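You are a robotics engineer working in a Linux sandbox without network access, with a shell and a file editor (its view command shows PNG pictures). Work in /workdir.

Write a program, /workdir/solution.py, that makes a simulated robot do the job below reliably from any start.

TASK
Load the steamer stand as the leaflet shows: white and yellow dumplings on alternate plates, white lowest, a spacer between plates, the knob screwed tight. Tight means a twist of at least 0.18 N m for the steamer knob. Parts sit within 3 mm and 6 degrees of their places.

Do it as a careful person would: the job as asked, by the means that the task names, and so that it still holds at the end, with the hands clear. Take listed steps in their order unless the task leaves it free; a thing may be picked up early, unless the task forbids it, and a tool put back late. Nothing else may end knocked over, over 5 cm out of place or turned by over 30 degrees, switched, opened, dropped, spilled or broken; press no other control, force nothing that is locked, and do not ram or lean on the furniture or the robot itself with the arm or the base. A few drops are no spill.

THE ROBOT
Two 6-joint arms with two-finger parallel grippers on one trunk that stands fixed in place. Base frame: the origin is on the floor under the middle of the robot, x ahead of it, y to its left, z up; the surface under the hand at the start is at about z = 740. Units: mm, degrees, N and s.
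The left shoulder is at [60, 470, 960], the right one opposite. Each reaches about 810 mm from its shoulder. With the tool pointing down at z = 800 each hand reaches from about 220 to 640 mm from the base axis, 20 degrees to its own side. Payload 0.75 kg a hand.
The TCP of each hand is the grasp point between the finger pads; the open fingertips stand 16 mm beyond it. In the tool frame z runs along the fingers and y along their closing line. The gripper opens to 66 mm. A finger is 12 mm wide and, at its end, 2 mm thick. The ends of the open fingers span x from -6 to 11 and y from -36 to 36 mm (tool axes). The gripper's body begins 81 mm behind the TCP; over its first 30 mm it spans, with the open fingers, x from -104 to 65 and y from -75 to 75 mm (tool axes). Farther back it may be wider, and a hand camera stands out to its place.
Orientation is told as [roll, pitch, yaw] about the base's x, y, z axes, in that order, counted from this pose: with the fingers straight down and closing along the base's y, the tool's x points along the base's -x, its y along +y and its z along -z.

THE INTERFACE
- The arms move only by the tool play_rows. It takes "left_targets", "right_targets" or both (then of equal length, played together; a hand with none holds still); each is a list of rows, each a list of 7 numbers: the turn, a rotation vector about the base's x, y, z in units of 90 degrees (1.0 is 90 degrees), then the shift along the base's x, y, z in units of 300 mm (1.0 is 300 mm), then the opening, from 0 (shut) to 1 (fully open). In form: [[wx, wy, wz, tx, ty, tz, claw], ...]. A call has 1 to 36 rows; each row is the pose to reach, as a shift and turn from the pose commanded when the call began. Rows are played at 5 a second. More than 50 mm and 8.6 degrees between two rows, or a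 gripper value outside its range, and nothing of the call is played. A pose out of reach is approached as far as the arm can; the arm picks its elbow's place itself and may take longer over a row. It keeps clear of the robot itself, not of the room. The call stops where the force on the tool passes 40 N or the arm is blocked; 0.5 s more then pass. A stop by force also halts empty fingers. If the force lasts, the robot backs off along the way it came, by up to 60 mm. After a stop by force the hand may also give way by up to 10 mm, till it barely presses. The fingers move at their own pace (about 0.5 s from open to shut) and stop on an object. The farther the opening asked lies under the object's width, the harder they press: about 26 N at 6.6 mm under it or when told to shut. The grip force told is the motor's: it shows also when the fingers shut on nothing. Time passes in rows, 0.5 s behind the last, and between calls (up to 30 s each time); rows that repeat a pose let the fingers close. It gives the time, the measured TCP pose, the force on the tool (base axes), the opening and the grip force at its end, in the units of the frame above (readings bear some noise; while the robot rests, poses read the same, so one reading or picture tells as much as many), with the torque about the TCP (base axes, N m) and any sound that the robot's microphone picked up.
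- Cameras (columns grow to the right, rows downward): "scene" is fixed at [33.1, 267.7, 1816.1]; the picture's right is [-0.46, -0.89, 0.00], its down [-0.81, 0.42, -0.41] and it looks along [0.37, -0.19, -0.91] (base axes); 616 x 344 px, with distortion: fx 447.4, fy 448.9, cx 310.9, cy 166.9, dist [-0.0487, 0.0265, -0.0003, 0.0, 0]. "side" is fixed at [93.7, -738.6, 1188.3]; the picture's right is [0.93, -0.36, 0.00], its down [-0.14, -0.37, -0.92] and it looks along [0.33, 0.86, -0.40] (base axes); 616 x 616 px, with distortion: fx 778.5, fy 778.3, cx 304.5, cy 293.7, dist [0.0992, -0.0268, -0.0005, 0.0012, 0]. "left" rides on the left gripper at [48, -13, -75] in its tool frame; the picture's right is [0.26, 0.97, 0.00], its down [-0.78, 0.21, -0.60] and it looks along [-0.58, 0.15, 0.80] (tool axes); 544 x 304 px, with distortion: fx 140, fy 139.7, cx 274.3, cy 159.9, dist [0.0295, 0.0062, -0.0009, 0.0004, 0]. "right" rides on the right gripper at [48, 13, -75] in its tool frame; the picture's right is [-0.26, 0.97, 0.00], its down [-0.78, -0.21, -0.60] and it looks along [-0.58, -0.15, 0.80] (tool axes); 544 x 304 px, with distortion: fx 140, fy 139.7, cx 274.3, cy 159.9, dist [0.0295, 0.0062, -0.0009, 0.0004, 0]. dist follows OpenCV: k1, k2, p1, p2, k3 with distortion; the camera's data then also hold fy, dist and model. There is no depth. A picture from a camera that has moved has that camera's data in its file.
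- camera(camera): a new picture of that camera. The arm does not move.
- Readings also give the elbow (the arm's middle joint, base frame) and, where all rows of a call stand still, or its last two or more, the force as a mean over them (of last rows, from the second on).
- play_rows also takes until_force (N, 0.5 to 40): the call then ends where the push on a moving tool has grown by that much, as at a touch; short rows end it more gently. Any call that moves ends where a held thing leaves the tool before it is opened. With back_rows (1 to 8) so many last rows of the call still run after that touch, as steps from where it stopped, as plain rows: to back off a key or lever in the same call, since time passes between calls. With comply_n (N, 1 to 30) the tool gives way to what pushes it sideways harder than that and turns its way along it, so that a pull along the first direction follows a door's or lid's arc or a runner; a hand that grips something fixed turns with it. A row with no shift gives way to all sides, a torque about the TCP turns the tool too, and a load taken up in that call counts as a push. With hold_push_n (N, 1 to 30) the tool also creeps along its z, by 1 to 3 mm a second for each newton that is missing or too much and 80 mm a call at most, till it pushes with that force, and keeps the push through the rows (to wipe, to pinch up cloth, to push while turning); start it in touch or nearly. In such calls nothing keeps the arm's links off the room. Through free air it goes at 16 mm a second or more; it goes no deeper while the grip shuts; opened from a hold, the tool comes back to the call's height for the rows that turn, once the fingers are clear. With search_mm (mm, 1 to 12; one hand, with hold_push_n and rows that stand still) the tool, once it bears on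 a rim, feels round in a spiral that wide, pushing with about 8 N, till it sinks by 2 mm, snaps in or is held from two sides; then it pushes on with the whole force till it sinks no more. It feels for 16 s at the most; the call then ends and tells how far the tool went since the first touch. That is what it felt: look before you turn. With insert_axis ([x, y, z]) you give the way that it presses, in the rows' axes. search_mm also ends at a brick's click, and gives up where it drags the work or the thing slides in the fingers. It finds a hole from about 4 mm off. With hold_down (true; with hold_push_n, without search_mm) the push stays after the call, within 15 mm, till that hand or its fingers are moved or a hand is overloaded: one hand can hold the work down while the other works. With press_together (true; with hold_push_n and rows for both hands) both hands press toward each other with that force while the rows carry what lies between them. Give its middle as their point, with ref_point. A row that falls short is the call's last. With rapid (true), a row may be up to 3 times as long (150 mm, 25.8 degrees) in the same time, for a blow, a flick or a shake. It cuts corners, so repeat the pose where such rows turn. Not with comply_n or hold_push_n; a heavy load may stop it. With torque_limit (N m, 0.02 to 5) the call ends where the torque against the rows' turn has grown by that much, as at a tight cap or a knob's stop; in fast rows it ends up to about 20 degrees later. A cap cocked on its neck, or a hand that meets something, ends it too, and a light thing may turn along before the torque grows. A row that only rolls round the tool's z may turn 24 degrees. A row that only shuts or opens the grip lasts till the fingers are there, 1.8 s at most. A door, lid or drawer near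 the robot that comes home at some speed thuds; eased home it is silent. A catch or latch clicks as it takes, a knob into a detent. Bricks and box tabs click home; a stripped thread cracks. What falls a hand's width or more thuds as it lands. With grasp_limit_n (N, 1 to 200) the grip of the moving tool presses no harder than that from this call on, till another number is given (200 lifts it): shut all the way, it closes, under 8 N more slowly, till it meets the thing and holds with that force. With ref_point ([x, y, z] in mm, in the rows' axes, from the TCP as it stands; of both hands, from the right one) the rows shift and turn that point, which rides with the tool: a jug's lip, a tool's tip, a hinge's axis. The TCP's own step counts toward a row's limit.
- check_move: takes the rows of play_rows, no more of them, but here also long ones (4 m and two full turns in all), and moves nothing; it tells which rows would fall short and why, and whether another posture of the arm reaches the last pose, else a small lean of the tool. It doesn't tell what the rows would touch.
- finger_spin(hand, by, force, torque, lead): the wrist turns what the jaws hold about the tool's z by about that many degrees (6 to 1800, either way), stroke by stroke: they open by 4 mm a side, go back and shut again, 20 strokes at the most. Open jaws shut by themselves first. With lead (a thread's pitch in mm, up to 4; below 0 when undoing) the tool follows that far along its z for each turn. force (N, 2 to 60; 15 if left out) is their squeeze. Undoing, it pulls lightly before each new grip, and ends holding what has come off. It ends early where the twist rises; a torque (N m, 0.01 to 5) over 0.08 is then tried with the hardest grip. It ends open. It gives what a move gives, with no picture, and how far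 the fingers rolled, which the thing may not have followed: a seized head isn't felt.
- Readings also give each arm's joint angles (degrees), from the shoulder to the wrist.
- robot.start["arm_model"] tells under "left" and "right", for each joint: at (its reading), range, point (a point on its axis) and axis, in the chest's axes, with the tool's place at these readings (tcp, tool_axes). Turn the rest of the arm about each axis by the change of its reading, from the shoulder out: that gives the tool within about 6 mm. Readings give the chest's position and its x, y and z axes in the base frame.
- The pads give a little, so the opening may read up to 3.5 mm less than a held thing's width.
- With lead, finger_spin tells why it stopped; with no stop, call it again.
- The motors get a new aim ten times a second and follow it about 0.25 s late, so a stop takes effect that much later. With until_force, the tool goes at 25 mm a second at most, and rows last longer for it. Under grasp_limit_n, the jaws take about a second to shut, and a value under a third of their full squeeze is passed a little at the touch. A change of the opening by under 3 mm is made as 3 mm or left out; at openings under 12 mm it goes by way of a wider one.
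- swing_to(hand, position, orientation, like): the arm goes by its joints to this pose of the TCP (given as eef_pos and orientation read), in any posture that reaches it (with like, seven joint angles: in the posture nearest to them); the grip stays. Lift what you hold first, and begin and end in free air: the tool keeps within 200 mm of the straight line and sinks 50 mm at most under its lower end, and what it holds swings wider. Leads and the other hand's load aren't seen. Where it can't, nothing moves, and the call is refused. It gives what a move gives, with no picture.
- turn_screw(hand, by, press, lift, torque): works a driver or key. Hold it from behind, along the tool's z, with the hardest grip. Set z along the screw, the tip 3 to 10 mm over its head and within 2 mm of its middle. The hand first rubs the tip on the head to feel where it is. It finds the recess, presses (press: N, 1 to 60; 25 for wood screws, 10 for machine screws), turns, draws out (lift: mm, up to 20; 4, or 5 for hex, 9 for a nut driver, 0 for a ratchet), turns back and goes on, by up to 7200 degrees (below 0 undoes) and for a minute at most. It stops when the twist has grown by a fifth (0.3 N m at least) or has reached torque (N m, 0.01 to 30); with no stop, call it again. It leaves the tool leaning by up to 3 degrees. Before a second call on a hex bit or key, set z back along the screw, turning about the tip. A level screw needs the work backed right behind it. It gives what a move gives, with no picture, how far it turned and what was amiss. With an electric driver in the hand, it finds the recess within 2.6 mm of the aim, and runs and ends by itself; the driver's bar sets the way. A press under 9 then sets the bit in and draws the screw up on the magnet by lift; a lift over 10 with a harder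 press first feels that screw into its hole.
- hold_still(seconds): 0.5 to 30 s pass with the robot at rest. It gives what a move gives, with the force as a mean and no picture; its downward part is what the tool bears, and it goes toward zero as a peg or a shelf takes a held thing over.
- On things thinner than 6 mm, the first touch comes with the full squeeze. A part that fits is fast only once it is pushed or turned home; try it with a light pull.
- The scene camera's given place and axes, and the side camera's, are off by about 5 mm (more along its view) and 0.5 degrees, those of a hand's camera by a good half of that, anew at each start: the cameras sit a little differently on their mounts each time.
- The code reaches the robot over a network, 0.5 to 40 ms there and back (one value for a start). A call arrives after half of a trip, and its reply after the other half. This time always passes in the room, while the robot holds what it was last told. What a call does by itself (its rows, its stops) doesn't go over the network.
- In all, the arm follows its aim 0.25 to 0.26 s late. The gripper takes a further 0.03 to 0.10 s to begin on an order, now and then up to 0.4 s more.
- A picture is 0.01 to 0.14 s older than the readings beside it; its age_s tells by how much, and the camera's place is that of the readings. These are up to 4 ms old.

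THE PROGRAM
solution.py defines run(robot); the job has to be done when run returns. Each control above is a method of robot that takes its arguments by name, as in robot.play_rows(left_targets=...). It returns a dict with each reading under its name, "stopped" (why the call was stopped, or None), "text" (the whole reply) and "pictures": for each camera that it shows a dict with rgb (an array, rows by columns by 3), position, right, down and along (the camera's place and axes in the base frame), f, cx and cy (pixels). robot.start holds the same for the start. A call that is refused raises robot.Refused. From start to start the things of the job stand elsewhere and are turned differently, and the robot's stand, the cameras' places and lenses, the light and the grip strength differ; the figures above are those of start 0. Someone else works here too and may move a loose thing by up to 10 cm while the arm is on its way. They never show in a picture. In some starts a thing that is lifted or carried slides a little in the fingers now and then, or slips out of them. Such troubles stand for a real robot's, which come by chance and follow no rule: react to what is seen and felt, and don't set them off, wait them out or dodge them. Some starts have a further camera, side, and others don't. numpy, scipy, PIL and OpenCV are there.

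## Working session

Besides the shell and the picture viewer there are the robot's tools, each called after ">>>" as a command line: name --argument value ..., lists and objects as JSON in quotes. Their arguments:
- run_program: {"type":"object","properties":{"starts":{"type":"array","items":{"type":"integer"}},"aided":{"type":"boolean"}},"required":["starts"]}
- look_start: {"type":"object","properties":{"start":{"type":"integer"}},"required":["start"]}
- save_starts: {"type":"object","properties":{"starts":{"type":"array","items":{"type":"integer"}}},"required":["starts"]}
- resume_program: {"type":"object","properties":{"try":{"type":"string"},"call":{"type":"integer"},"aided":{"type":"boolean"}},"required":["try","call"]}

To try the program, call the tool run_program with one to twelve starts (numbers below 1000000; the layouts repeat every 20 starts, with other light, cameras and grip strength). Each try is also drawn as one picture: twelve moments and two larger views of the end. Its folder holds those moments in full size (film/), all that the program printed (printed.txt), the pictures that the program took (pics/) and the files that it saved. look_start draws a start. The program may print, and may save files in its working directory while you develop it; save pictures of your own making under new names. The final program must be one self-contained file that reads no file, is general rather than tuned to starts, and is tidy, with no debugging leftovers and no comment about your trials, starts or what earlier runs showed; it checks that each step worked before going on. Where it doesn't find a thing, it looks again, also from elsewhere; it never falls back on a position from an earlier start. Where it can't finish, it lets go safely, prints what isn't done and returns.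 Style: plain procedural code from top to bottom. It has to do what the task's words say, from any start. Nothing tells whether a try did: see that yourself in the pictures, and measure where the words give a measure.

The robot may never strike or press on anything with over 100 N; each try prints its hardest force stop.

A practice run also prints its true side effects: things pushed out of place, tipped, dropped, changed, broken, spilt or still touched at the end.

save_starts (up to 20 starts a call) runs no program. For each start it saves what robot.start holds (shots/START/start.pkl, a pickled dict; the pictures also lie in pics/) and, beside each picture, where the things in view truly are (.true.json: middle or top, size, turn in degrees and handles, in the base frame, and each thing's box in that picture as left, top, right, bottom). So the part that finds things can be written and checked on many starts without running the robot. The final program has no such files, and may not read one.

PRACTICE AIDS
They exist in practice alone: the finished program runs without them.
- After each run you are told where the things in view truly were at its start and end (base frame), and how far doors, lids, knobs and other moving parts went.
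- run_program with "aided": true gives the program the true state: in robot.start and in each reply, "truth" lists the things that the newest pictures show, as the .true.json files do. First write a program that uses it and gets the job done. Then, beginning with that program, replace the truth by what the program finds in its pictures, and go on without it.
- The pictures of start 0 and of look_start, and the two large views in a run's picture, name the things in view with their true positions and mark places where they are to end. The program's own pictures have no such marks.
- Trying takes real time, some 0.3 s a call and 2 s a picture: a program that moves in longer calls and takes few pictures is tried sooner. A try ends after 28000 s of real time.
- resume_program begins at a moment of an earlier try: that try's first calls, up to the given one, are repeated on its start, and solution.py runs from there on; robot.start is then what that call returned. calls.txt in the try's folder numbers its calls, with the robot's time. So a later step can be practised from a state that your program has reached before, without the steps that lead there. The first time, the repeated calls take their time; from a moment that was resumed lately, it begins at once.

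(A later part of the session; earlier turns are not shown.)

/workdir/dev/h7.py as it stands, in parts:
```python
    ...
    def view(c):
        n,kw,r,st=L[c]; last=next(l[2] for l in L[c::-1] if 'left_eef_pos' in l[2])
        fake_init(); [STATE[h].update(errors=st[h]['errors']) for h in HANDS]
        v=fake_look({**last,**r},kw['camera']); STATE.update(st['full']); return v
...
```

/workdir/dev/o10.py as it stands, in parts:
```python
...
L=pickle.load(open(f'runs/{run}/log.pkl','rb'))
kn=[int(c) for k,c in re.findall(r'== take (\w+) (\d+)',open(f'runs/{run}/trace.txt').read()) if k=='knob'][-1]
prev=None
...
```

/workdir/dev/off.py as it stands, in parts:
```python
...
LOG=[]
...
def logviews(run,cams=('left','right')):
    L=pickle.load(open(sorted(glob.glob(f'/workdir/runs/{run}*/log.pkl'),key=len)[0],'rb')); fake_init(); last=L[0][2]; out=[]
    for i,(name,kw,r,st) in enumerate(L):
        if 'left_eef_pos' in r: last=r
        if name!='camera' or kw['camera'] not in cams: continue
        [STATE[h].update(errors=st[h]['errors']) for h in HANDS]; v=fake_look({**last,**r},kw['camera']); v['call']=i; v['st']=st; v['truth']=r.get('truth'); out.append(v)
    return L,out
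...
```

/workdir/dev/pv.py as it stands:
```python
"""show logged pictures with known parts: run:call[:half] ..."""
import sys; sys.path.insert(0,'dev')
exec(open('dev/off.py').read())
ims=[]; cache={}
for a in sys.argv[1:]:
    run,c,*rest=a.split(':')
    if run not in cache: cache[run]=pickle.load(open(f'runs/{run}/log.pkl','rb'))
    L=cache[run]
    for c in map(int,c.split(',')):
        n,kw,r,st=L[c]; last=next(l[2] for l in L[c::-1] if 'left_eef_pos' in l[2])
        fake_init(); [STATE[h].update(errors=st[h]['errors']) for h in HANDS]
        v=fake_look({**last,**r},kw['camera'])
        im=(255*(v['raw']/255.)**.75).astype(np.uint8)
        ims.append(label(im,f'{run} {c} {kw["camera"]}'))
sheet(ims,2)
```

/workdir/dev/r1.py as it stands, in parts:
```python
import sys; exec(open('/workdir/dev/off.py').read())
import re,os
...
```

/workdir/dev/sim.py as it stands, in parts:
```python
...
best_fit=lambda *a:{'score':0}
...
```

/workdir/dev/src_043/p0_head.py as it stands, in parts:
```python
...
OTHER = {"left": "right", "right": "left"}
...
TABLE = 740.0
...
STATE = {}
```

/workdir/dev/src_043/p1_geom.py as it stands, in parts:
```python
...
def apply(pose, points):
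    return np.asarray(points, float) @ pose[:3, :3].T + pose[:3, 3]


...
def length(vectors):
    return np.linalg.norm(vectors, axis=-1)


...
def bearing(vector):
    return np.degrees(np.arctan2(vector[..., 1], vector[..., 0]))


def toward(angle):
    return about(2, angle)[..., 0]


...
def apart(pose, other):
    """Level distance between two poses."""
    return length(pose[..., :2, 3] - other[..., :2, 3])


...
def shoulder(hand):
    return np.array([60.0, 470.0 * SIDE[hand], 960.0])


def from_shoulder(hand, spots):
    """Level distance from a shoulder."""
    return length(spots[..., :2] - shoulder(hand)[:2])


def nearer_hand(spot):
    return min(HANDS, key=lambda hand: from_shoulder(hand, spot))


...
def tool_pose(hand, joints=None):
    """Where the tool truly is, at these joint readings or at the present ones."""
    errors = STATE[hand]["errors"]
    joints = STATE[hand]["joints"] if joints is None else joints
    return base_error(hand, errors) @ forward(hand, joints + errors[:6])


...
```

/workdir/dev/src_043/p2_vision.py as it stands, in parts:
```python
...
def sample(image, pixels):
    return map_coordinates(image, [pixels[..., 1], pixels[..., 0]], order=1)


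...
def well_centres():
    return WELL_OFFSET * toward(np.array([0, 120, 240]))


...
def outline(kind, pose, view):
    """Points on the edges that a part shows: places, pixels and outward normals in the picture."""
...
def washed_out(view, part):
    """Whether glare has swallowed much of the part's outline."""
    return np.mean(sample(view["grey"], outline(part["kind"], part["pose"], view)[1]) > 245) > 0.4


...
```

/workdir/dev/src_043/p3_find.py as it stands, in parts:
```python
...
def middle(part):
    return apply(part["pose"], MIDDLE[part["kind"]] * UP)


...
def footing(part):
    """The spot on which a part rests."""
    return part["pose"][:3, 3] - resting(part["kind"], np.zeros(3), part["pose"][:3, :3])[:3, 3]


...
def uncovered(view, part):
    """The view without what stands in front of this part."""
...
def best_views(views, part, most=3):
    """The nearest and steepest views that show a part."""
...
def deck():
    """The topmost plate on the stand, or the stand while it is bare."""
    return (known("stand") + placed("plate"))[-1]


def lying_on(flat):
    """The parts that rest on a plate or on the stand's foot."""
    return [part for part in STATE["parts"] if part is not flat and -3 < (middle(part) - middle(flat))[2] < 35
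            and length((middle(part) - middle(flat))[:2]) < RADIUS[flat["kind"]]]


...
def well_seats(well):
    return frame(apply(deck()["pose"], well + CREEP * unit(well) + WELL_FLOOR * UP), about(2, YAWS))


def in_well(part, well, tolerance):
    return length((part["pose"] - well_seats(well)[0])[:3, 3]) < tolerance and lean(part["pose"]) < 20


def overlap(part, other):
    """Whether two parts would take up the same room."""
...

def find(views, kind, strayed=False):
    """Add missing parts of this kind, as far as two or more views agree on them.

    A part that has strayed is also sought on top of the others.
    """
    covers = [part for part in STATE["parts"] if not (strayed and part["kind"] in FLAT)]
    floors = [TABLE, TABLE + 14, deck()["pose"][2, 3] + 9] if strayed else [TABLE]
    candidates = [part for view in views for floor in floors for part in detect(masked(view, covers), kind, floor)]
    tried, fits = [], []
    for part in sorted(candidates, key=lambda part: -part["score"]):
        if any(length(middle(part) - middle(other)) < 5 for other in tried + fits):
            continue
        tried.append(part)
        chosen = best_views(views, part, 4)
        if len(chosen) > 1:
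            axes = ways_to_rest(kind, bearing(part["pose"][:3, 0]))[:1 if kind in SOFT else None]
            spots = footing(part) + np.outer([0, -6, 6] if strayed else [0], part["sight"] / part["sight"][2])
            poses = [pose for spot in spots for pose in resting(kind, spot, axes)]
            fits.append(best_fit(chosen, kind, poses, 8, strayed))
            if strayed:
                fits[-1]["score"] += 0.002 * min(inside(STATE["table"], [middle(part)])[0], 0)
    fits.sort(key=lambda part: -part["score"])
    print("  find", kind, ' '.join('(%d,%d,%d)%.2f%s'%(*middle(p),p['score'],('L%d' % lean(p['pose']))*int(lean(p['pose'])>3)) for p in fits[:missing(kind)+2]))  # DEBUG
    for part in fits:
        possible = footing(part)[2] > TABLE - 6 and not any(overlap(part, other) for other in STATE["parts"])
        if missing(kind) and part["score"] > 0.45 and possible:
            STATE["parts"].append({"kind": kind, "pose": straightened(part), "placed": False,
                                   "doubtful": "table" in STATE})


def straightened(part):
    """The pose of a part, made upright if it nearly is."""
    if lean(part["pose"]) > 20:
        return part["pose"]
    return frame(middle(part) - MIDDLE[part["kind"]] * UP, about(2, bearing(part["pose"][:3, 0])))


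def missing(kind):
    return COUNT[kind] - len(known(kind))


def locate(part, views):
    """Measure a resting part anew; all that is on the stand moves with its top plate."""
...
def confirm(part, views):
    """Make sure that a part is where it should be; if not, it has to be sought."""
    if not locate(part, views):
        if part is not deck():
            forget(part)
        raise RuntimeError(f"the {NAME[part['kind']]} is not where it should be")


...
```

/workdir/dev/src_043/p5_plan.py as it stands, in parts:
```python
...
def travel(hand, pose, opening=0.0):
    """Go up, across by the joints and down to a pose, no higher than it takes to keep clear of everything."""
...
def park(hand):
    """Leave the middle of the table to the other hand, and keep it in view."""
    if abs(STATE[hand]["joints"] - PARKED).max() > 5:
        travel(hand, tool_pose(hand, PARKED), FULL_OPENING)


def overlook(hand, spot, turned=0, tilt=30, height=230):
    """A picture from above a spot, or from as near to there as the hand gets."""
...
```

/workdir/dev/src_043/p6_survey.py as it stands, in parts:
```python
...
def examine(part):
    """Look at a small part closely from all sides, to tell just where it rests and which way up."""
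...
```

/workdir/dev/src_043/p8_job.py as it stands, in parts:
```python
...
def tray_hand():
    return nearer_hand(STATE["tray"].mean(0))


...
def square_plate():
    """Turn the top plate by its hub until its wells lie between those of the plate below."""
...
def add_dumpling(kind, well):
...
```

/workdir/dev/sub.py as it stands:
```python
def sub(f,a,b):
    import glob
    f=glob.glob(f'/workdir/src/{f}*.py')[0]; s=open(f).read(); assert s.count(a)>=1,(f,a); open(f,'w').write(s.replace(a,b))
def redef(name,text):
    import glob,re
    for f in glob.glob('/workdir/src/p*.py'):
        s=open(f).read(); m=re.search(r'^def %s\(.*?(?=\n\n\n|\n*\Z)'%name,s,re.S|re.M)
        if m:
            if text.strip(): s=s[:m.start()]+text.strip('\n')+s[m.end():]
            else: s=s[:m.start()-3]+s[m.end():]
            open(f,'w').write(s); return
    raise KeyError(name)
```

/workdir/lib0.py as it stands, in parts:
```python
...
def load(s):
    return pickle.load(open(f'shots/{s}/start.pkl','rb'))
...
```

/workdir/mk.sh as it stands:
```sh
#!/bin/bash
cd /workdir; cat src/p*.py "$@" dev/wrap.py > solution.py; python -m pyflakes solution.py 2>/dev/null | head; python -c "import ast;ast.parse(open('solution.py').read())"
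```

```bash
cd /workdir && grep -v "^  gauge\|^  in \|^  watch\|^  width" runs/043_start83/trace.txt | cut -c1-150 | sed -n 3,95p
```

```text
  find yellow (500,-316,756)0.96 (490,-201,756)0.96 (557,-311,756)0.95 (495,-257,756)0.95 (550,-195,756)0.95 (553,-254,756)0.95 (272,91,756)0.28 (261,
[-0.1 -0.   0.1  1.   0.1  0.9 -0.8 -2.7 -0.2  0.   0.1  0.1  0.2  0.   0.5 -0.  -0.   0. ]
[ 0.3  0.2 -0.5 -1.6  1.8 -4.1 -1.4  0.  -1.8  0.1  0.   0.  -0.2 -0.  -0.6 -0.1  0.   0.1]
  find knob (286,-45,765)0.90 (184,21,747)0.22L180 (436,-469,754)0.22L77
  find spacer (302,33,749)0.91 (264,92,749)0.90 (259,24,749)0.83 (677,15,749)0.45L90 (677,59,748)0.41L90
  find white (378,-210,755)0.82 (378,-210,755)0.82 (434,-206,755)0.81 (383,-269,756)0.80 (383,-269,756)0.80 (386,-325,756)0.74 (438,-262,756)0.69 (443
stand shift [456.44  12.76 745.77] [416.44 -72.24 740.  ]
== take stand 52 right head 90 tilt 47
  locate 54 right stand [456.16  13.28 739.77] [-0.28  0.52] yaw 0.0 score 0.58 share 0.75 
  locate 63 right stand [415.93 -69.32 739.77] [-0.52  2.92] yaw 0.0 score 0.60 share 0.69 
  locate 66 left stand [415.72 -69.39 739.8 ] [-0.21 -0.07] yaw 0.0 score 0.55 share 0.71 
== take plate 68 left head 40 tilt 47
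  locate 69 left plate [496.92 412.15 740.2 ] [-0.23 -0.51] yaw 87.2 score 0.74 share 0.84 
  locate 97 left plate [415.6  -68.18 749.31] [-0.12  1.22] yaw 18.3 score 0.92 share 0.97 
  locate 100 left plate [415.93 -68.29 749.26] [ 0.34 -0.11] yaw 18.3 score 0.94 share 0.99 
== take spacer 102 left head -130 tilt 47
  locate 104 left spacer [303.16  33.27 739.82] [ 0.84 -0.1 ] yaw 0.0 score 0.90 share 0.90 
  locate 127 left plate [415.71 -68.33 749.22] [-0.22 -0.04] yaw 18.3 score 0.97 share 1.00 
  brass 3
Mishap: the spacer does not show on the rod.
  on the rod? spacer 0.4987575
  brass 71
  brass 4
  locate 141 right plate [415.63 -68.46 748.69] [-0.08 -0.13] yaw 18.2 score 0.87 share 0.94 
  locate 141 right knob [286.29 -46.28 739.53] [-0.13 -0.34] yaw 0.0 score 0.88 share 0.92 
  locate 141 right white [ 434.21 -205.52  742.98] [-0.64  1.43] yaw -0.0 score 0.73 share 0.68 
  find spacer (415,-68,773)0.39L5 (415,-68,773)0.38L5 (415,-68,772)0.38L4
  on the rod? spacer 0.49874225
  brass 72
  brass 3
  locate 171 right plate [415.61 -68.44 748.67] [-0.02  0.01] yaw 18.3 score 0.87 share 0.94 
  locate 171 right knob [286.37 -46.15 739.46] [0.08 0.13] yaw 0.0 score 0.90 share 0.96 
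  locate 171 right white [ 434.03 -205.77  742.74] [-0.18 -0.24] yaw 0.0 score 0.56 share 0.66 
  find spacer (415,-68,772)0.43L4 (415,-68,774)0.40L6 (415,-68,773)0.39L5
Mishap: a spacer is not in sight.
  on the rod? spacer 0.53839314
  brass 49
  brass 93
  brass 38
  locate 185 right plate [415.41 -68.37 748.52] [-0.19  0.07] yaw 18.4 score 0.88 share 0.94 
  locate 185 right knob [286.27 -46.26 739.63] [-0.1  -0.11] yaw 0.0 score 0.89 share 0.84 
  locate 185 right white [ 434.21 -204.58  742.85] [0.18 1.18] yaw 0.0 score 0.63 share 0.70 
== take white 186 right head 110 tilt 37
  locate 190 right white [ 435.13 -206.61  742.94] [ 0.92 -2.02] yaw 0.0 score 0.28 share 0.40 
Mishap: the white dumpling is not where it should be.
  locate 201 right plate [415.53 -68.54 749.1 ] [ 0.12 -0.17] yaw 18.3 score 0.94 share 0.95 
  locate 201 right yellow [ 501.37 -315.82  743.57] [0.21 0.34] yaw 0.0 score 0.95 share 0.99 
  locate 201 right yellow [ 490.89 -201.09  743.62] [-0.01 -0.14] yaw 0.0 score 0.95 share 0.99 
  locate 201 right yellow [ 495.58 -257.41  743.55] [-0.1  -0.04] yaw 0.0 score 0.94 share 0.97 
  locate 201 right white [ 378.14 -210.11  742.61] [-0.4   0.15] yaw 0.0 score 0.52 share 0.62 
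  locate 201 right white [ 382.86 -268.97  743.32] [-0.96  0.57] yaw -0.0 score 0.47 share 0.61 
  locate 201 right white [ 386.39 -324.73  743.59] [-0.45  1.25] yaw 0.0 score 0.55 share 0.56 
  locate 201 right white [ 437.86 -261.42  742.94] [-0.81  0.81] yaw -0.0 score 0.41 share 0.54 
  locate 201 right white [ 442.73 -318.47  743.51] [-0.29  0.33] yaw -0.0 score 0.47 share 0.58 
  find white (382,-38,750)0.87 (383,-38,754)0.87L5 (406,-110,752)0.84L3
  examine 215 white 4 [384.27 -40.04 747.27] 752.6999999999999 [384.2  -39.86 760.95] lean 5 head -42 best 0.89 up 0.89 score 0.25
Mishap: the white dumpling is not where it seemed to be.
  locate 228 left plate [415.41 -68.61 748.84] [-0.13 -0.07] yaw 18.3 score 0.91 share 0.92 
  locate 228 right knob [285.96 -46.41 739.33] [-0.31 -0.15] yaw 0.0 score 0.90 share 0.96 
  locate 228 right spacer [259.48  24.06 739.9 ] [-0.16 -0.02] yaw 0.0 score 0.89 share 0.50 
  find white (383,-39,755)0.90L4 (383,-39,756)0.90L4 (383,-39,756)0.89L3
  examine 238 white 4 [ 434.62 -206.2   741.67] 743.6 [ 435.11 -206.33  756.23] lean 0 head -162 best 1.61 up 1.61 score 0.81
== take white 239 right head 80 tilt 37
  locate 244 right white [ 435.31 -206.73  743.27] [ 0.21 -0.41] yaw -0.0 score 0.49 share 0.68 
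  locate 253 right plate [415.66 -68.27 748.87] [0.25 0.34] yaw 18.3 score 0.67 share 0.91 
  set down [ 0.23 -0.01  0.55]
  locate 262 right plate [415.35 -68.4  749.17] [-0.31 -0.13] yaw 18.6 score 0.90 share 0.95 
  locate 262 right white [456.03 -54.53 752.75] [-0.55  0.01] yaw 40.3 score 0.96 share 1.00 
  off by [-0.55  0.01]
== take white 263 right head -50 tilt 30
  locate 266 right white [ 377.37 -210.4   743.01] [-0.77 -0.29] yaw 0.0 score 0.35 share 0.51 
Mishap: the white dumpling is not where it should be.
  locate 277 right plate [414.92 -68.98 749.06] [-0.43 -0.58] yaw 18.6 score 0.90 share 0.95 
  locate 277 right yellow [ 490.98 -200.66  743.49] [0.09 0.43] yaw 0.0 score 0.95 share 0.95 
  locate 277 right white [ 384.88 -270.03  743.24] [ 2.02 -1.06] yaw 0.0 score 0.47 share 0.51 
  locate 277 right white [ 385.94 -324.65  743.46] [-0.46  0.09] yaw 0.0 score 0.38 share 0.42 
  locate 277 right white [ 437.43 -261.22  742.9 ] [-0.43  0.2 ] yaw -0.0 score 0.50 share 0.54 
  locate 277 right white [ 442.4  -318.9   743.31] [-0.33 -0.43] yaw -0.0 score 0.70 share 0.79 
  find white (383,-38,751)0.85L12 (383,-39,757)0.77L10 (407,-110,752)0.74L10 (406,-110,753)0.73L6
  examine 291 white 4 [ 406.94 -110.87  748.15] 752.6999999999999 [ 406.59 -108.37  764.15] lean 132 head 122 best 0.70 up 0.61 score 0.25
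Mishap: the white dumpling is not where it seemed to be.
  locate 307 right plate [415.24 -68.7  748.61] [0.32 0.29] yaw 18.7 score 0.89 share 0.97 
  locate 307 right yellow [ 490.79 -200.67  743.39] [-0.19 -0.01] yaw -0.0 score 0.95 share 0.97 
  locate 307 right knob [286.16 -46.03 739.57] [0.2  0.37] yaw 0.0 score 0.88 share 0.89 
  locate 307 right white [ 379.91 -212.29  738.81] [ 1.53 -2.48] yaw -0.1 score 0.81 share 0.53 
  locate 307 right white [455.64 -54.87 752.53] [-0.26 -0.11] yaw 40.4 score 0.83 share 0.90 
  find white (406,-110,753)0.85L5 (382,-39,753)0.82L8 (382,-39,753)0.82L8
  examine 315 white 4 [ 378.54 -210.34  740.38] 743.6 [ 378.52 -210.38  756.34] lean 0 head 115 best 1.58 up 1.58 score 0.79
  examine 324 white 4 [491.51 178.05 745.72] 743.3664768303992 [490.76 179.02 759.83] lean 112 head -122 best 0.74 up 0.73 score 0.23
Mishap: the white dumpling is not where it seemed to be.
  locate 335 right plate [415.67 -68.22 749.35] [0.42 0.48] yaw 18.7 score 0.93 share 0.97 
  locate 335 left plate [496.31 223.4  740.07] [-0.06 -0.04] yaw 24.8 score 0.83 share 0.92 
  find white (381,-42,747)0.90L4 (492,181,746)0.79 (385,-33,760)0.79L7
```

```bash
cd /workdir && python - <<'E'
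import pickle
L=pickle.load(open('runs/043_start83/log.pkl','rb'))
print([(i,l[1]['camera']) for i,l in enumerate(L) if l[0]=='camera' and 120<i<210])
E
python dev/pv.py 043_start83:127,188,190,201
```

```text
[(127, 'left'), (130, 'left'), (133, 'right'), (137, 'right'), (141, 'right'), (144, 'left'), (146, 'left'), (148, 'left'), (150, 'left'), (152, 'left'), (154, 'left'), (156, 'left'), (159, 'right'), (161, 'right'), (163, 'right'), (165, 'right'), (167, 'right'), (169, 'right'), (171, 'right'), (175, 'left'), (179, 'right'), (181, 'right'), (185, 'right'), (188, 'right'), (189, 'right'), (194, 'left'), (197, 'right'), (199, 'right'), (201, 'right'), (203, 'right'), (207, 'right')]Traceback (most recent call last):
  File "/workdir/dev/pv.py", line 12, in <module>
    v=fake_look({**last,**r},kw['camera'])
                             ~~^^^^^^^^^^
KeyError: 'camera'
```

```bash
cd /workdir && python dev/pv.py 043_start83:127,130,188,189,201,207
```

```text
(no output)
```

View /workdir/v/a.png

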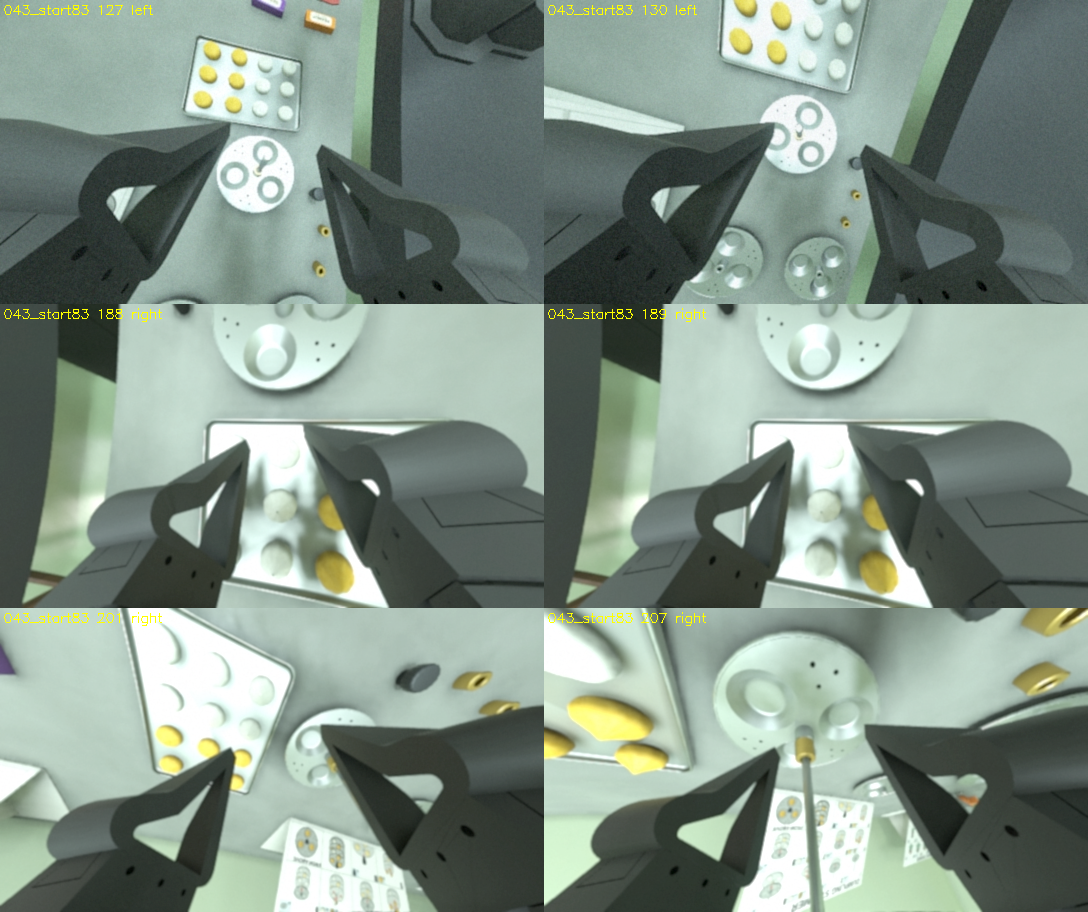

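```bash
cd /workdir && cat > dev/f9.py <<'E'
import sys; exec(open('/workdir/dev/off.py').read())
import copy,re,io,contextlib
run=sys.argv[1]; kind=sys.argv[2]
L,V=logviews(run)
tr=open(f'runs/{run}/trace.txt').read().split('\n')
ends=[]
for i,l in enumerate(tr):
    if l.startswith('  find '+kind) and tr[i-1].startswith('  locate'): ends.append(int(tr[i-1].split()[1]))
src=open('src/p3_find.py').read()
body=src[src.index('def find('):src.index('def straightened')].replace('fits[:missing(kind)+2]','[f for f in fits if f["score"]>.45][:12]')
exec(body)
for e in ends[:int(sys.argv[3])]:
    k=next(i for i,v in enumerate(V) if v['call']==e)
    STATE.update(copy.deepcopy(V[k]['st']['full']))
    views=V[k-3:k+1]
    if not missing(kind): continue
    n=len(STATE['parts'])
    find(views,kind,True)
    print(e,'->',[middle(p).round() for p in STATE['parts'][n:]])
E
python dev/f9.py 043_start83 white 9
```

```text
  find white (382,-38,750)0.87 (383,-38,754)0.87L5 (406,-110,752)0.84L3 (384,-40,761)0.80L4 (407,-110,758)0.78L4 (407,-110,758)0.77L3 (407,-110,758)0.77L4 (407,-110,759)0.76L3 (456,-54,753)0.74L4 (456,-54,754)0.74L9 (456,-54,754)0.74L10 (456,-54,755)0.70L8
201 -> [array([385., -40., 762.])]
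  find white (383,-39,755)0.90L4 (383,-39,756)0.90L4 (383,-39,756)0.89L3 (383,-39,758)0.86 (383,-39,754)0.84L6 (407,-110,749)0.82L8 (378,-210,755)0.76 (378,-210,755)0.74 (377,-208,756)0.73L13 (438,-260,756)0.70L5 (438,-260,756)0.70L5 (437,-259,757)0.70L4
228 -> [array([ 434., -205.,  757.])]
  find white (383,-38,751)0.85L12 (383,-39,757)0.77L10 (407,-110,752)0.74L10 (382,-268,756)0.73L7 (406,-110,753)0.73L6 (407,-111,761)0.65 (378,-209,751)0.55L5 (382,-267,758)0.55L8 (378,-208,760)0.54 (378,-208,760)0.54 (378,-208,760)0.54 (438,-262,752)0.53L7
277 -> [array([ 407., -111.,  761.])]
  find white (456,-54,763)0.95 (406,-110,753)0.85L5 (382,-39,753)0.82L8 (382,-39,753)0.82L8 (378,-208,756)0.79L6 (406,-110,758)0.78L3 (407,-110,758)0.78 (407,-110,758)0.77 (383,-39,755)0.77L3 (383,-39,755)0.76L4 (383,-39,755)0.76L3 (383,-39,756)0.76L5
307 -> [array([492., 177., 761.])]
  find white (381,-42,747)0.90L4 (492,181,746)0.79 (385,-33,760)0.79L7 (385,-34,758)0.78L10 (492,181,748)0.75L4 (339,208,744)0.67L6 (339,208,744)0.67L6 (492,181,746)0.65L3 (397,-109,761)0.56L5 (398,-106,764)0.54 (461,249,743)0.54L9 (285,170,768)0.52L8
335 -> [array([385., -33., 761.])]
  find white (271,177,746)0.81L10 (271,177,744)0.81L5 (271,177,747)0.79L10 (271,176,751)0.65L4 (278,250,750)0.58L8 (278,250,750)0.58L8 (278,250,750)0.58L7 (384,-41,759)0.55L5 (384,-40,760)0.55L5 (374,-25,770)0.52L4 (373,-23,771)0.52L9 (329,208,753)0.50L9
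394 -> [array([375., -25., 770.])]
  find white (383,-39,753)0.88L4 (406,-110,751)0.88L3 (383,-261,765)0.86L9 (383,-263,762)0.85L11 (383,-263,763)0.85L10 (383,-265,760)0.85L11 (383,-39,758)0.78L3 (383,-39,758)0.78L3 (383,-40,758)0.78 (383,-39,758)0.77L3 (383,-40,758)0.77L3 (377,-208,755)0.76L8
422 -> [array([ 404., -102.,  764.])]
  find white (406,-110,751)0.85 (456,-54,764)0.82 (378,-208,756)0.80L3 (378,-208,755)0.80L9 (407,-110,758)0.77L6 (407,-110,758)0.76L8 (407,-110,758)0.76L5 (382,-39,754)0.70L4 (383,-39,756)0.69L9 (383,-39,757)0.63L3 (379,-201,763)0.61L4 (383,-39,758)0.60
450 -> [array([344., 191., 776.])]
  find white (271,176,749)0.88L10 (272,176,749)0.85L9 (272,176,749)0.85L9 (272,176,750)0.79L6 (272,176,750)0.79L3 (339,208,746)0.77L3 (339,208,746)0.76L5 (380,-35,759)0.57L16 (380,-36,757)0.57L16 (382,-38,753)0.57 (381,-34,759)0.56L15 (381,-34,759)0.56L15
470 -> [array([272., 181., 779.])]
```

```bash
cd /workdir && python - <<'E'
import sys; sys.path.insert(0,'dev')
from sub import sub, redef
sub('p5','def overlook(hand, spot, turned=0, tilt=30, height=230):','def overlook(hand, spot, turned=330, tilt=30, height=230):')
sub('p3','''    for part in fits:
        possible = footing(part)[2] > TABLE - 6 and not any(overlap(part, other) for other in STATE["parts"])
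        if missing(kind) and part["score"] > 0.45 and possible:''','''    for k, part in enumerate(fits):
        possible = footing(part)[2] > TABLE - 6 and not any(overlap(part, other) for other in STATE["parts"])
        # In glare the floor of a well passes for a white dumpling, though best for one that is impossibly low.
        outdone = kind == "white" and any(apart(part["pose"], better["pose"]) < 20 for better in fits[:k])
        if missing(kind) and part["score"] > 0.45 and possible and not outdone:''')
sub('p2','''    """Whether glare has swallowed much of the part's outline."""
    return np.mean(sample(view["grey"], outline(part["kind"], part["pose"], view)[1]) > 245) > 0.4''','''    """Whether glare has swallowed much of a white part's outline."""
    rim = sample(view["grey"], outline(part["kind"], part["pose"], view)[1])
    return part["kind"] == "white" and np.mean(rim > 245) > 0.4''')
sub('p6','''        chosen = length(middle(part) - spot) < 150 and best_views(views, part)
        if chosen and len(chosen) > 1 and not locate(part, chosen):''','''        clear = [view for view in views if length(middle(part) - spot) < 150 and not washed_out(view, part)]
        chosen = clear and best_views(clear, part)
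        if len(chosen) > 1 and not locate(part, chosen):''')
sub('p6','views = [overlook(OTHER[hand], centre, 330, 30, 215)]','views = [overlook(OTHER[hand], centre, height=215)]')
E
python dev/f9.py 043_start83 white 9 | grep -e '->'; sed -n 1,128p src/p2*.py | grep -n "def outline" -A28 | cut -d- -f2-
```

```text
201 -> []
228 -> [array([ 434., -205.,  757.])]
277 -> [array([ 378., -210.,  752.])]
307 -> [array([492., 177., 761.])]
335 -> [array([ 398., -109.,  762.])]
394 -> [array([330., 208., 753.])]
422 -> []
450 -> [array([344., 191., 776.])]
470 -> []
111:def outline(kind, pose, view):
    """Points on the edges that a part shows: places, pixels and outward normals in the picture."""
    if kind == "plate":
        points = np.concatenate([ring((PLATE_FLAT - 0.8) * UP, PLATE_RADIUS, 36)]
                                + [ring(c + PLATE_FLAT * UP, WELL_RADIUS, 30) for c in well_centres()])
    else:
        eye = apply(np.linalg.inv(pose), view["pose"][:3, 3])
        mouths = [ring(height * UP, -radius, 36) for radius, height, facing in BORES.get(kind, [])
                  if facing * unit(eye - height * UP)[2] > 0.4]
        points = np.concatenate([silhouette(PROFILE[kind], eye)] + mouths)
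    places = apply(pose, points[:, 0])
    pixels = project(view, places)
    along = project(view, places + 0.1 * points[:, 1] @ pose[:3, :3].T) - pixels
    out = project(view, places + 0.1 * points[:, 2] @ pose[:3, :3].T) - pixels
    normals = unit(along[:, ::-1] * [1, -1])
    return places, pixels, normals * np.where((normals * out).sum(1) < 0, -1, 1)[:, None]
```

```bash
cd /workdir && python - <<'E'
import sys; sys.path.insert(0,'dev')
from sub import sub, redef
sub('p7','''        if kind == "white" and washed_out(view, part):
            view = overlook(hand, middle(part) + 110 * toward(bearing(shoulder(hand) - middle(part))), height=90)
            travel(hand, above, opening)
        confirm(part, [view])
''','''        if washed_out(view, part):
            examine(part)
            park(OTHER[hand])
            travel(hand, above, opening)
        else:
            confirm(part, [view])
''')
sub('p6','''        chosen = clear and best_views(clear, part)
''','''        chosen = best_views(clear, part) if clear else []
''')
redef('fill_plate','''def strays(kind, tolerance):
    """The dumplings on the top plate that are clearly seen off the middle of their wells, measured anew."""
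    view = overlook(nearer_hand(middle(deck())), middle(deck()), height=215)
    confirm(deck(), [view])
    strayed = []
    for part in [part for part in lying_on(deck()) if part["kind"] == kind]:
        found = best_fit([uncovered(view, part)], kind, [part["pose"]], 6)
        print("  recheck %d %.1f score %.2f share %.2f" % (len(LOG) - 1, min(length((found["pose"] - well_seats(well)[0])[:3, 3]) for well in well_centres()), found["score"], found["share"]))  # DEBUG
        clear = found["score"] > 0.7 and found["share"] > 0.75
        if clear and not any(in_well(found, well, tolerance) for well in well_centres()):
            confirm(part, [view])
            strayed.append(part)
    return strayed


def fill_plate(kind):
    """Put a dumpling in each well. As one may be brushed while the next goes in, all are then measured again."""
    wells = sorted(well_centres(), key=lambda well: -from_shoulder(tray_hand(), apply(deck()["pose"], well)))
    for tolerance in (2.0, 2.4, 2.8):
        for well in wells:
            add_dumpling(kind, well)
        square_plate()
        strayed = strays(kind, tolerance)
        for part in strayed:
            part["placed"] = False
        if not strayed:
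            return
    raise RuntimeError("the dumplings do not stay in the middle of their wells")
''')
E
./mk.sh; rm -f runs/0[0-3]*/log.pkl; timeout 550 python dev/sim.py 3 19 2>&1 | tail -8
```

```text
3 False [406.  -3.] [416. -73.] R533 st47 PL47 SP47 wh37 wh30 wh30 t3 [] ["Mishap: 'pose'."]
19 False [514.  43.] [329.   8.] R548 KN30 SP20 sp37 sp30 ST47 PL47 sp47 wh37 wh0 wh30 t6 [] ["Mishap: 'pose'."]
```

```bash
cd /workdir && grep -n "def \|washed" dev/sim.py | head -30
```

```text
5:def play(hand,path,**o):
21:washed_out=lambda *a:False
23:def setup(s):
```

```bash
cd /workdir && python - <<'E'
s=open('dev/sim.py').read()
s=s.replace("washed_out=lambda *a:False\n","""washed_out=lambda *a:False
def strays(kind,tolerance):
    hand=nearer_hand(middle(deck())); overlook(hand,middle(deck()),height=215)
    d=tool_pose(hand)[:3,3]-np.r_[middle(deck())[:2],TABLE+215]
    if length(d)>5: print('overlook off',d)
    return []
""")
open('dev/sim.py','w').write(s)
E
timeout 570 python dev/sim.py 3 19 11 2>&1 | tail -8 | cut -c1-260
```

```text
3 True [406.  -3.] [416. -73.] R533 st47 PL47 SP47 wh37 wh30 wh30 PL47 sp20 ye37 ye30 ye20 PL47 sp20 wh30 wh30 wh20 PL47 ye42 ye30 ye20 kn0 t10 [] []
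19 True [514.  43.] [329.   8.] R548 KN30 SP20 sp37 sp30 ST47 PL47 sp47 wh37 wh0 wh30 PL47 SP20 ye30 ye20 ye20 PL30 sp30 wh30 wh30 wh30 PL30 ye30 ye20 ye10 KN0 t12 [] []
11 True [ 508. -148.] [ 443. -103.] R530 SP30 st47 pl47 sp47 wh47 wh30 wh30 PL47 sp20 ye42 ye30 ye20 PL47 SP47 wh30 wh20 wh30 PL47 ye37 ye30 ye20 kn0 t9 [] []
```

```bash
cd /workdir && ./mk.sh; rm -rf dev/src_044; cp -r src dev/src_044
```

```text
(no output)
```

>>> run_program --starts '[83,119,105,115,102,93]' --aided true

```text
start 83: the program ran to its end; ended at 1070 s after 428 calls; force stops 0; side effects: ds spacer1 on the floor; picture: runs/044_start83/film.png
truly, at the start (base frame, mm): steamer stand middle [459.0, 15.0, 826.0], turned -108.0 degrees; steamer plate middle [298.0, 212.0, 754.0], turned -95.0 degrees; white dumpling middle [381.0, -208.0, 759.0], turned 30.0 degrees; white dumpling middle [386.0, -268.0, 759.0], turned 56.0 degrees; white dumpling middle [390.0, -325.0, 759.0], turned -46.0 degrees; brass spacer middle [267.0, 94.0, 750.0], turned -78.0 degrees; steamer plate middle [498.0, 225.0, 754.0], turned -65.0 degrees; yellow dumpling middle [494.0, -199.0, 759.0], turned 8.0 degrees; yellow dumpling middle [499.0, -255.0, 759.0], turned -152.0 degrees; yellow dumpling middle [505.0, -314.0, 759.0], turned 128.0 degrees; brass spacer middle [305.0, 35.0, 750.0], turned -87.0 degrees; steamer plate middle [308.0, 422.0, 754.0], turned -37.0 degrees; white dumpling middle [438.0, -204.0, 759.0], turned -117.0 degrees; white dumpling middle [442.0, -260.0, 759.0], turned 18.0 degrees; white dumpling middle [446.0, -318.0, 759.0], turned 57.0 degrees; brass spacer middle [262.0, 25.0, 750.0], turned -99.0 degrees
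truly, at the end (base frame, mm): steamer stand middle [419.0, -67.0, 826.0], turned -118.0 degrees; steamer plate middle [298.0, 212.0, 754.0], turned -95.0 degrees; white dumpling middle [381.0, -208.0, 759.0], turned 30.0 degrees; white dumpling middle [386.0, -268.0, 759.0], turned 56.0 degrees; white dumpling middle [390.0, -325.0, 759.0], turned -46.0 degrees; brass spacer middle [267.0, 94.0, 750.0], turned -78.0 degrees; steamer plate middle [498.0, 225.0, 754.0], turned -65.0 degrees; yellow dumpling middle [494.0, -199.0, 759.0], turned 8.0 degrees; yellow dumpling middle [499.0, -255.0, 759.0], turned -152.0 degrees; yellow dumpling middle [505.0, -314.0, 759.0], turned 128.0 degrees; brass spacer middle [401.0, 158.0, 9.0], turned 1.0 degrees; steamer plate middle [308.0, 422.0, 754.0], turned -37.0 degrees; white dumpling middle [438.0, -204.0, 759.0], turned -117.0 degrees; white dumpling middle [442.0, -260.0, 759.0], turned 18.0 degrees; white dumpling middle [446.0, -318.0, 759.0], turned 57.0 degrees; brass spacer middle [262.0, 25.0, 750.0], turned -99.0 degrees
Mishap: a spacer is not in sight.
Mishap: a spacer is not in sight.
Mishap: a spacer is not in sight.
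Mishap: a spacer is not in sight.
Mishap: a spacer is not in sight.
Mishap: a spacer is not in sight.
Mishap: a spacer is not in sight.
Not done: the knob is not tight. Still to go on the stand: 3 x plate, 6 x yellow dumpling, 1 x knob, 3 x space
calls 429 pics 182 cpu 620

start 119: the program ran to its end; ended at 1203 s after 833 calls; force stops 0; side effects: none; picture: runs/044_start119/film.png
truly, at the start (base frame, mm): steamer stand middle [514.0, 45.0, 826.0], turned -102.0 degrees; steamer plate middle [360.0, 263.0, 754.0], turned -92.0 degrees; white dumpling middle [371.0, -128.0, 759.0], turned 4.0 degrees; white dumpling middle [349.0, -184.0, 759.0], turned 30.0 degrees; white dumpling middle [328.0, -237.0, 759.0], turned -72.0 degrees; brass spacer middle [382.0, 66.0, 750.0], turned -129.0 degrees; steamer plate middle [547.0, 264.0, 754.0], turned -70.0 degrees; yellow dumpling middle [476.0, -169.0, 759.0], turned -18.0 degrees; yellow dumpling middle [456.0, -222.0, 759.0], turned -177.0 degrees; yellow dumpling middle [436.0, -277.0, 759.0], turned 102.0 degrees; brass spacer middle [384.0, 112.0, 750.0], turned -93.0 degrees; steamer plate middle [353.0, 468.0, 754.0], turned -40.0 degrees; white dumpling middle [423.0, -149.0, 759.0], turned -142.0 degrees; white dumpling middle [403.0, -202.0, 759.0], turned -8.0 degrees; white dumpling middle [382.0, -255.0, 759.0], turned 32.0 degrees; brass spacer middle [390.0, -32.0, 750.0], turned -83.0 degrees
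truly, at the end (base frame, mm): steamer stand middle [332.0, 17.0, 826.0], turned -105.0 degrees; steamer plate middle [332.0, 16.0, 763.0], turned -60.0 degrees; white dumpling middle [369.0, 39.0, 768.0], turned -48.0 degrees; white dumpling middle [294.0, 40.0, 768.0], turned 50.0 degrees; white dumpling middle [294.0, 38.0, 852.0], turned 26.0 degrees; brass spacer middle [331.0, 17.0, 830.0], turned -152.0 degrees; steamer plate middle [332.0, 17.0, 805.0], turned -121.0 degrees; yellow dumpling middle [333.0, 60.0, 810.0], turned -10.0 degrees; yellow dumpling middle [368.0, -6.0, 810.0], turned 171.0 degrees; yellow dumpling middle [368.0, -4.0, 894.0], turned 32.0 degrees; brass spacer middle [332.0, 16.0, 788.0], turned -94.0 degrees; steamer plate middle [332.0, 17.0, 847.0], turned -180.0 degrees; white dumpling middle [332.0, -27.0, 768.0], turned -123.0 degrees; white dumpling middle [368.0, 39.0, 852.0], turned 61.0 degrees; white dumpling middle [331.0, -26.0, 852.0], turned 100.0 degrees; brass spacer middle [331.0, 17.0, 872.0], turned -65.0 degrees
The steamer is loaded and its knob is tight.
calls 834 pics 174 cpu 75

start 105: the program ran to its end; ended at 1248 s after 828 calls; force stops 0; side effects: none; picture: runs/044_start105/film.png
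truly, at the start (base frame, mm): steamer stand middle [520.0, 22.0, 826.0], turned -86.0 degrees; steamer plate middle [366.0, 225.0, 754.0], turned -90.0 degrees; white dumpling middle [379.0, -214.0, 759.0], turned 23.0 degrees; white dumpling middle [376.0, -273.0, 759.0], turned 49.0 degrees; white dumpling middle [372.0, -330.0, 759.0], turned -54.0 degrees; brass spacer middle [397.0, 39.0, 750.0], turned -69.0 degrees; steamer plate middle [561.0, 222.0, 754.0], turned -75.0 degrees; yellow dumpling middle [492.0, -218.0, 759.0], turned 0.0 degrees; yellow dumpling middle [489.0, -275.0, 759.0], turned -159.0 degrees; yellow dumpling middle [487.0, -334.0, 759.0], turned 121.0 degrees; brass spacer middle [414.0, 95.0, 750.0], turned -77.0 degrees; steamer plate middle [366.0, 405.0, 754.0], turned -40.0 degrees; white dumpling middle [435.0, -217.0, 759.0], turned -124.0 degrees; white dumpling middle [432.0, -273.0, 759.0], turned 10.0 degrees; white dumpling middle [429.0, -330.0, 759.0], turned 50.0 degrees; brass spacer middle [329.0, 57.0, 750.0], turned -82.0 degrees
truly, at the end (base frame, mm): steamer stand middle [412.0, -78.0, 826.0], turned -93.0 degrees; steamer plate middle [412.0, -78.0, 847.0], turned 166.0 degrees; white dumpling middle [380.0, -49.0, 768.0], turned 71.0 degrees; white dumpling middle [454.0, -66.0, 852.0], turned 116.0 degrees; white dumpling middle [382.0, -48.0, 852.0], turned 35.0 degrees; brass spacer middle [412.0, -78.0, 788.0], turned -100.0 degrees; steamer plate middle [412.0, -78.0, 805.0], turned -134.0 degrees; yellow dumpling middle [423.0, -36.0, 810.0], turned 1.0 degrees; yellow dumpling middle [371.0, -90.0, 810.0], turned -140.0 degrees; yellow dumpling middle [444.0, -107.0, 894.0], turned 168.0 degrees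; brass spacer middle [412.0, -78.0, 872.0], turned -121.0 degrees; steamer plate middle [412.0, -78.0, 763.0], turned 167.0 degrees; white dumpling middle [453.0, -65.0, 768.0], turned -114.0 degrees; white dumpling middle [402.0, -119.0, 768.0], turned 60.0 degrees; white dumpling middle [401.0, -120.0, 852.0], turned 118.0 degrees; brass spacer middle [412.0, -78.0, 830.0], turned -83.0 degrees
The steamer is loaded and its knob is tight.
calls 829 pics 168 cpu 71

start 115: the program ran to its end; ended at 1385 s after 931 calls; force stops 0; side effects: none; picture: runs/044_start115/film.png
truly, at the start (base frame, mm): steamer stand middle [550.0, 32.0, 826.0], turned -81.0 degrees; steamer plate middle [416.0, 225.0, 754.0], turned -90.0 degrees; white dumpling middle [455.0, -188.0, 759.0], turned 14.0 degrees; white dumpling middle [443.0, -246.0, 759.0], turned 40.0 degrees; white dumpling middle [430.0, -301.0, 759.0], turned -63.0 degrees; brass spacer middle [369.0, 123.0, 750.0], turned 159.0 degrees; steamer plate middle [604.0, 220.0, 754.0], turned -71.0 degrees; yellow dumpling middle [565.0, -210.0, 759.0], turned -9.0 degrees; yellow dumpling middle [554.0, -266.0, 759.0], turned -168.0 degrees; yellow dumpling middle [543.0, -324.0, 759.0], turned 112.0 degrees; brass spacer middle [440.0, -78.0, 750.0], turned -110.0 degrees; steamer plate middle [415.0, 429.0, 754.0], turned -45.0 degrees; white dumpling middle [510.0, -200.0, 759.0], turned -133.0 degrees; white dumpling middle [498.0, -255.0, 759.0], turned 1.0 degrees; white dumpling middle [486.0, -311.0, 759.0], turned 41.0 degrees; brass spacer middle [424.0, 23.0, 750.0], turned -63.0 degrees
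truly, at the end (base frame, mm): steamer stand middle [388.0, -54.0, 826.0], turned -80.0 degrees; steamer plate middle [388.0, -54.0, 763.0], turned -69.0 degrees; white dumpling middle [429.0, -39.0, 768.0], turned 21.0 degrees; white dumpling middle [382.0, -96.0, 768.0], turned 38.0 degrees; white dumpling middle [354.0, -27.0, 852.0], turned 6.0 degrees; brass spacer middle [388.0, -54.0, 872.0], turned -175.0 degrees; steamer plate middle [388.0, -54.0, 847.0], turned -69.0 degrees; yellow dumpling middle [395.0, -11.0, 810.0], turned -20.0 degrees; yellow dumpling middle [422.0, -81.0, 810.0], turned -140.0 degrees; yellow dumpling middle [422.0, -81.0, 894.0], turned 149.0 degrees; brass spacer middle [388.0, -54.0, 788.0], turned -119.0 degrees; steamer plate middle [388.0, -54.0, 805.0], turned 111.0 degrees; white dumpling middle [354.0, -25.0, 768.0], turned -103.0 degrees; white dumpling middle [429.0, -38.0, 852.0], turned 50.0 degrees; white dumpling middle [381.0, -96.0, 852.0], turned 96.0 degrees; brass spacer middle [388.0, -54.0, 830.0], turned -14.0 degrees
Mishap: the stand is not where it should be.
The steamer is loaded and its knob is tight.
calls 932 pics 188 cpu 75

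start 102: the program ran to its end; ended at 1318 s after 875 calls; force stops 0; side effects: none; picture: runs/044_start102/film.png
truly, at the start (base frame, mm): steamer stand middle [516.0, 1.0, 826.0], turned -98.0 degrees; steamer plate middle [366.0, 225.0, 754.0], turned -90.0 degrees; white dumpling middle [351.0, -174.0, 759.0], turned 19.0 degrees; white dumpling middle [345.0, -233.0, 759.0], turned 46.0 degrees; white dumpling middle [338.0, -290.0, 759.0], turned -57.0 degrees; brass spacer middle [285.0, 110.0, 750.0], turned -59.0 degrees; steamer plate middle [569.0, 211.0, 754.0], turned -72.0 degrees; yellow dumpling middle [463.0, -185.0, 759.0], turned -3.0 degrees; yellow dumpling middle [458.0, -241.0, 759.0], turned -162.0 degrees; yellow dumpling middle [453.0, -300.0, 759.0], turned 117.0 degrees; brass spacer middle [358.0, 76.0, 750.0], turned -88.0 degrees; steamer plate middle [366.0, 405.0, 754.0], turned -40.0 degrees; white dumpling middle [407.0, -180.0, 759.0], turned -127.0 degrees; white dumpling middle [401.0, -236.0, 759.0], turned 7.0 degrees; white dumpling middle [395.0, -293.0, 759.0], turned 47.0 degrees; brass spacer middle [393.0, -90.0, 750.0], turned 170.0 degrees
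truly, at the end (base frame, mm): steamer stand middle [401.0, -61.0, 826.0], turned -103.0 degrees; steamer plate middle [401.0, -61.0, 763.0], turned -69.0 degrees; white dumpling middle [367.0, -34.0, 768.0], turned 59.0 degrees; white dumpling middle [441.0, -44.0, 852.0], turned 115.0 degrees; white dumpling middle [368.0, -34.0, 852.0], turned 33.0 degrees; brass spacer middle [401.0, -61.0, 872.0], turned -64.0 degrees; steamer plate middle [401.0, -61.0, 847.0], turned -69.0 degrees; yellow dumpling middle [408.0, -18.0, 810.0], turned -122.0 degrees; yellow dumpling middle [360.0, -76.0, 810.0], turned -144.0 degrees; yellow dumpling middle [436.0, -89.0, 894.0], turned 177.0 degrees; brass spacer middle [401.0, -61.0, 788.0], turned -89.0 degrees; steamer plate middle [401.0, -61.0, 805.0], turned -129.0 degrees; white dumpling middle [442.0, -45.0, 768.0], turned -116.0 degrees; white dumpling middle [394.0, -104.0, 768.0], turned -12.0 degrees; white dumpling middle [395.0, -103.0, 852.0], turned -23.0 degrees; brass spacer middle [401.0, -60.0, 830.0], turned 172.0 degrees
Mishap: the stand is not where it should be.
Mishap: the plate slipped out of the fingers.
The steamer is loaded and its knob is tight.
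calls 876 pics 181 cpu 75

start 93: the program ran to its end; ended at 1461 s after 992 calls; force stops 1, the hardest at 40 N; side effects: ds yellow2 broken; picture: runs/044_start93/film.png
truly, at the start (base frame, mm): steamer stand middle [530.0, -54.0, 826.0], turned 43.0 degrees; steamer plate middle [407.0, 166.0, 754.0], turned -84.0 degrees; white dumpling middle [430.0, -237.0, 759.0], turned 13.0 degrees; white dumpling middle [418.0, -296.0, 759.0], turned 39.0 degrees; white dumpling middle [405.0, -351.0, 759.0], turned -63.0 degrees; brass spacer middle [341.0, 41.0, 750.0], turned -58.0 degrees; steamer plate middle [622.0, 159.0, 754.0], turned -65.0 degrees; yellow dumpling middle [541.0, -260.0, 759.0], turned -9.0 degrees; yellow dumpling middle [530.0, -316.0, 759.0], turned -168.0 degrees; yellow dumpling middle [518.0, -374.0, 759.0], turned 111.0 degrees; brass spacer middle [408.0, -14.0, 750.0], turned -70.0 degrees; steamer plate middle [405.0, 355.0, 754.0], turned -40.0 degrees; white dumpling middle [486.0, -250.0, 759.0], turned -133.0 degrees; white dumpling middle [474.0, -305.0, 759.0], turned 1.0 degrees; white dumpling middle [461.0, -361.0, 759.0], turned 41.0 degrees; brass spacer middle [338.0, -53.0, 750.0], turned -92.0 degrees
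truly, at the end (base frame, mm): steamer stand middle [459.0, -113.0, 826.0], turned 50.0 degrees; steamer plate middle [459.0, -113.0, 763.0], turned -131.0 degrees; white dumpling middle [464.0, -72.0, 768.0], turned 44.0 degrees; white dumpling middle [417.0, -128.0, 768.0], turned 87.0 degrees; white dumpling middle [417.0, -128.0, 852.0], turned -27.0 degrees; brass spacer middle [459.0, -113.0, 872.0], turned -82.0 degrees; steamer plate middle [459.0, -112.0, 889.0], turned -77.0 degrees; yellow dumpling middle [496.0, -98.0, 810.0], turned 26.0 degrees; yellow dumpling middle [427.0, -81.0, 810.0], turned -135.0 degrees; yellow dumpling middle [403.0, -106.0, 901.0], turned -96.0 degrees; brass spacer middle [459.0, -113.0, 830.0], turned -79.0 degrees; steamer plate middle [459.0, -113.0, 805.0], turned 49.0 degrees; white dumpling middle [491.0, -138.0, 768.0], turned -126.0 degrees; white dumpling middle [463.0, -63.0, 852.0], turned -160.0 degrees; white dumpling middle [486.0, -149.0, 854.0], turned -16.0 degrees; brass spacer middle [459.0, -113.0, 788.0], turned -70.0 degrees
Mishap: the knob is not where it should be.
Mishap: stopped in row 2 (right hand): the force on the tool passed its limit at 40 N (the readings are from a
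The steamer is loaded and its knob is tight.
calls 993 pics 197 cpu 99
```

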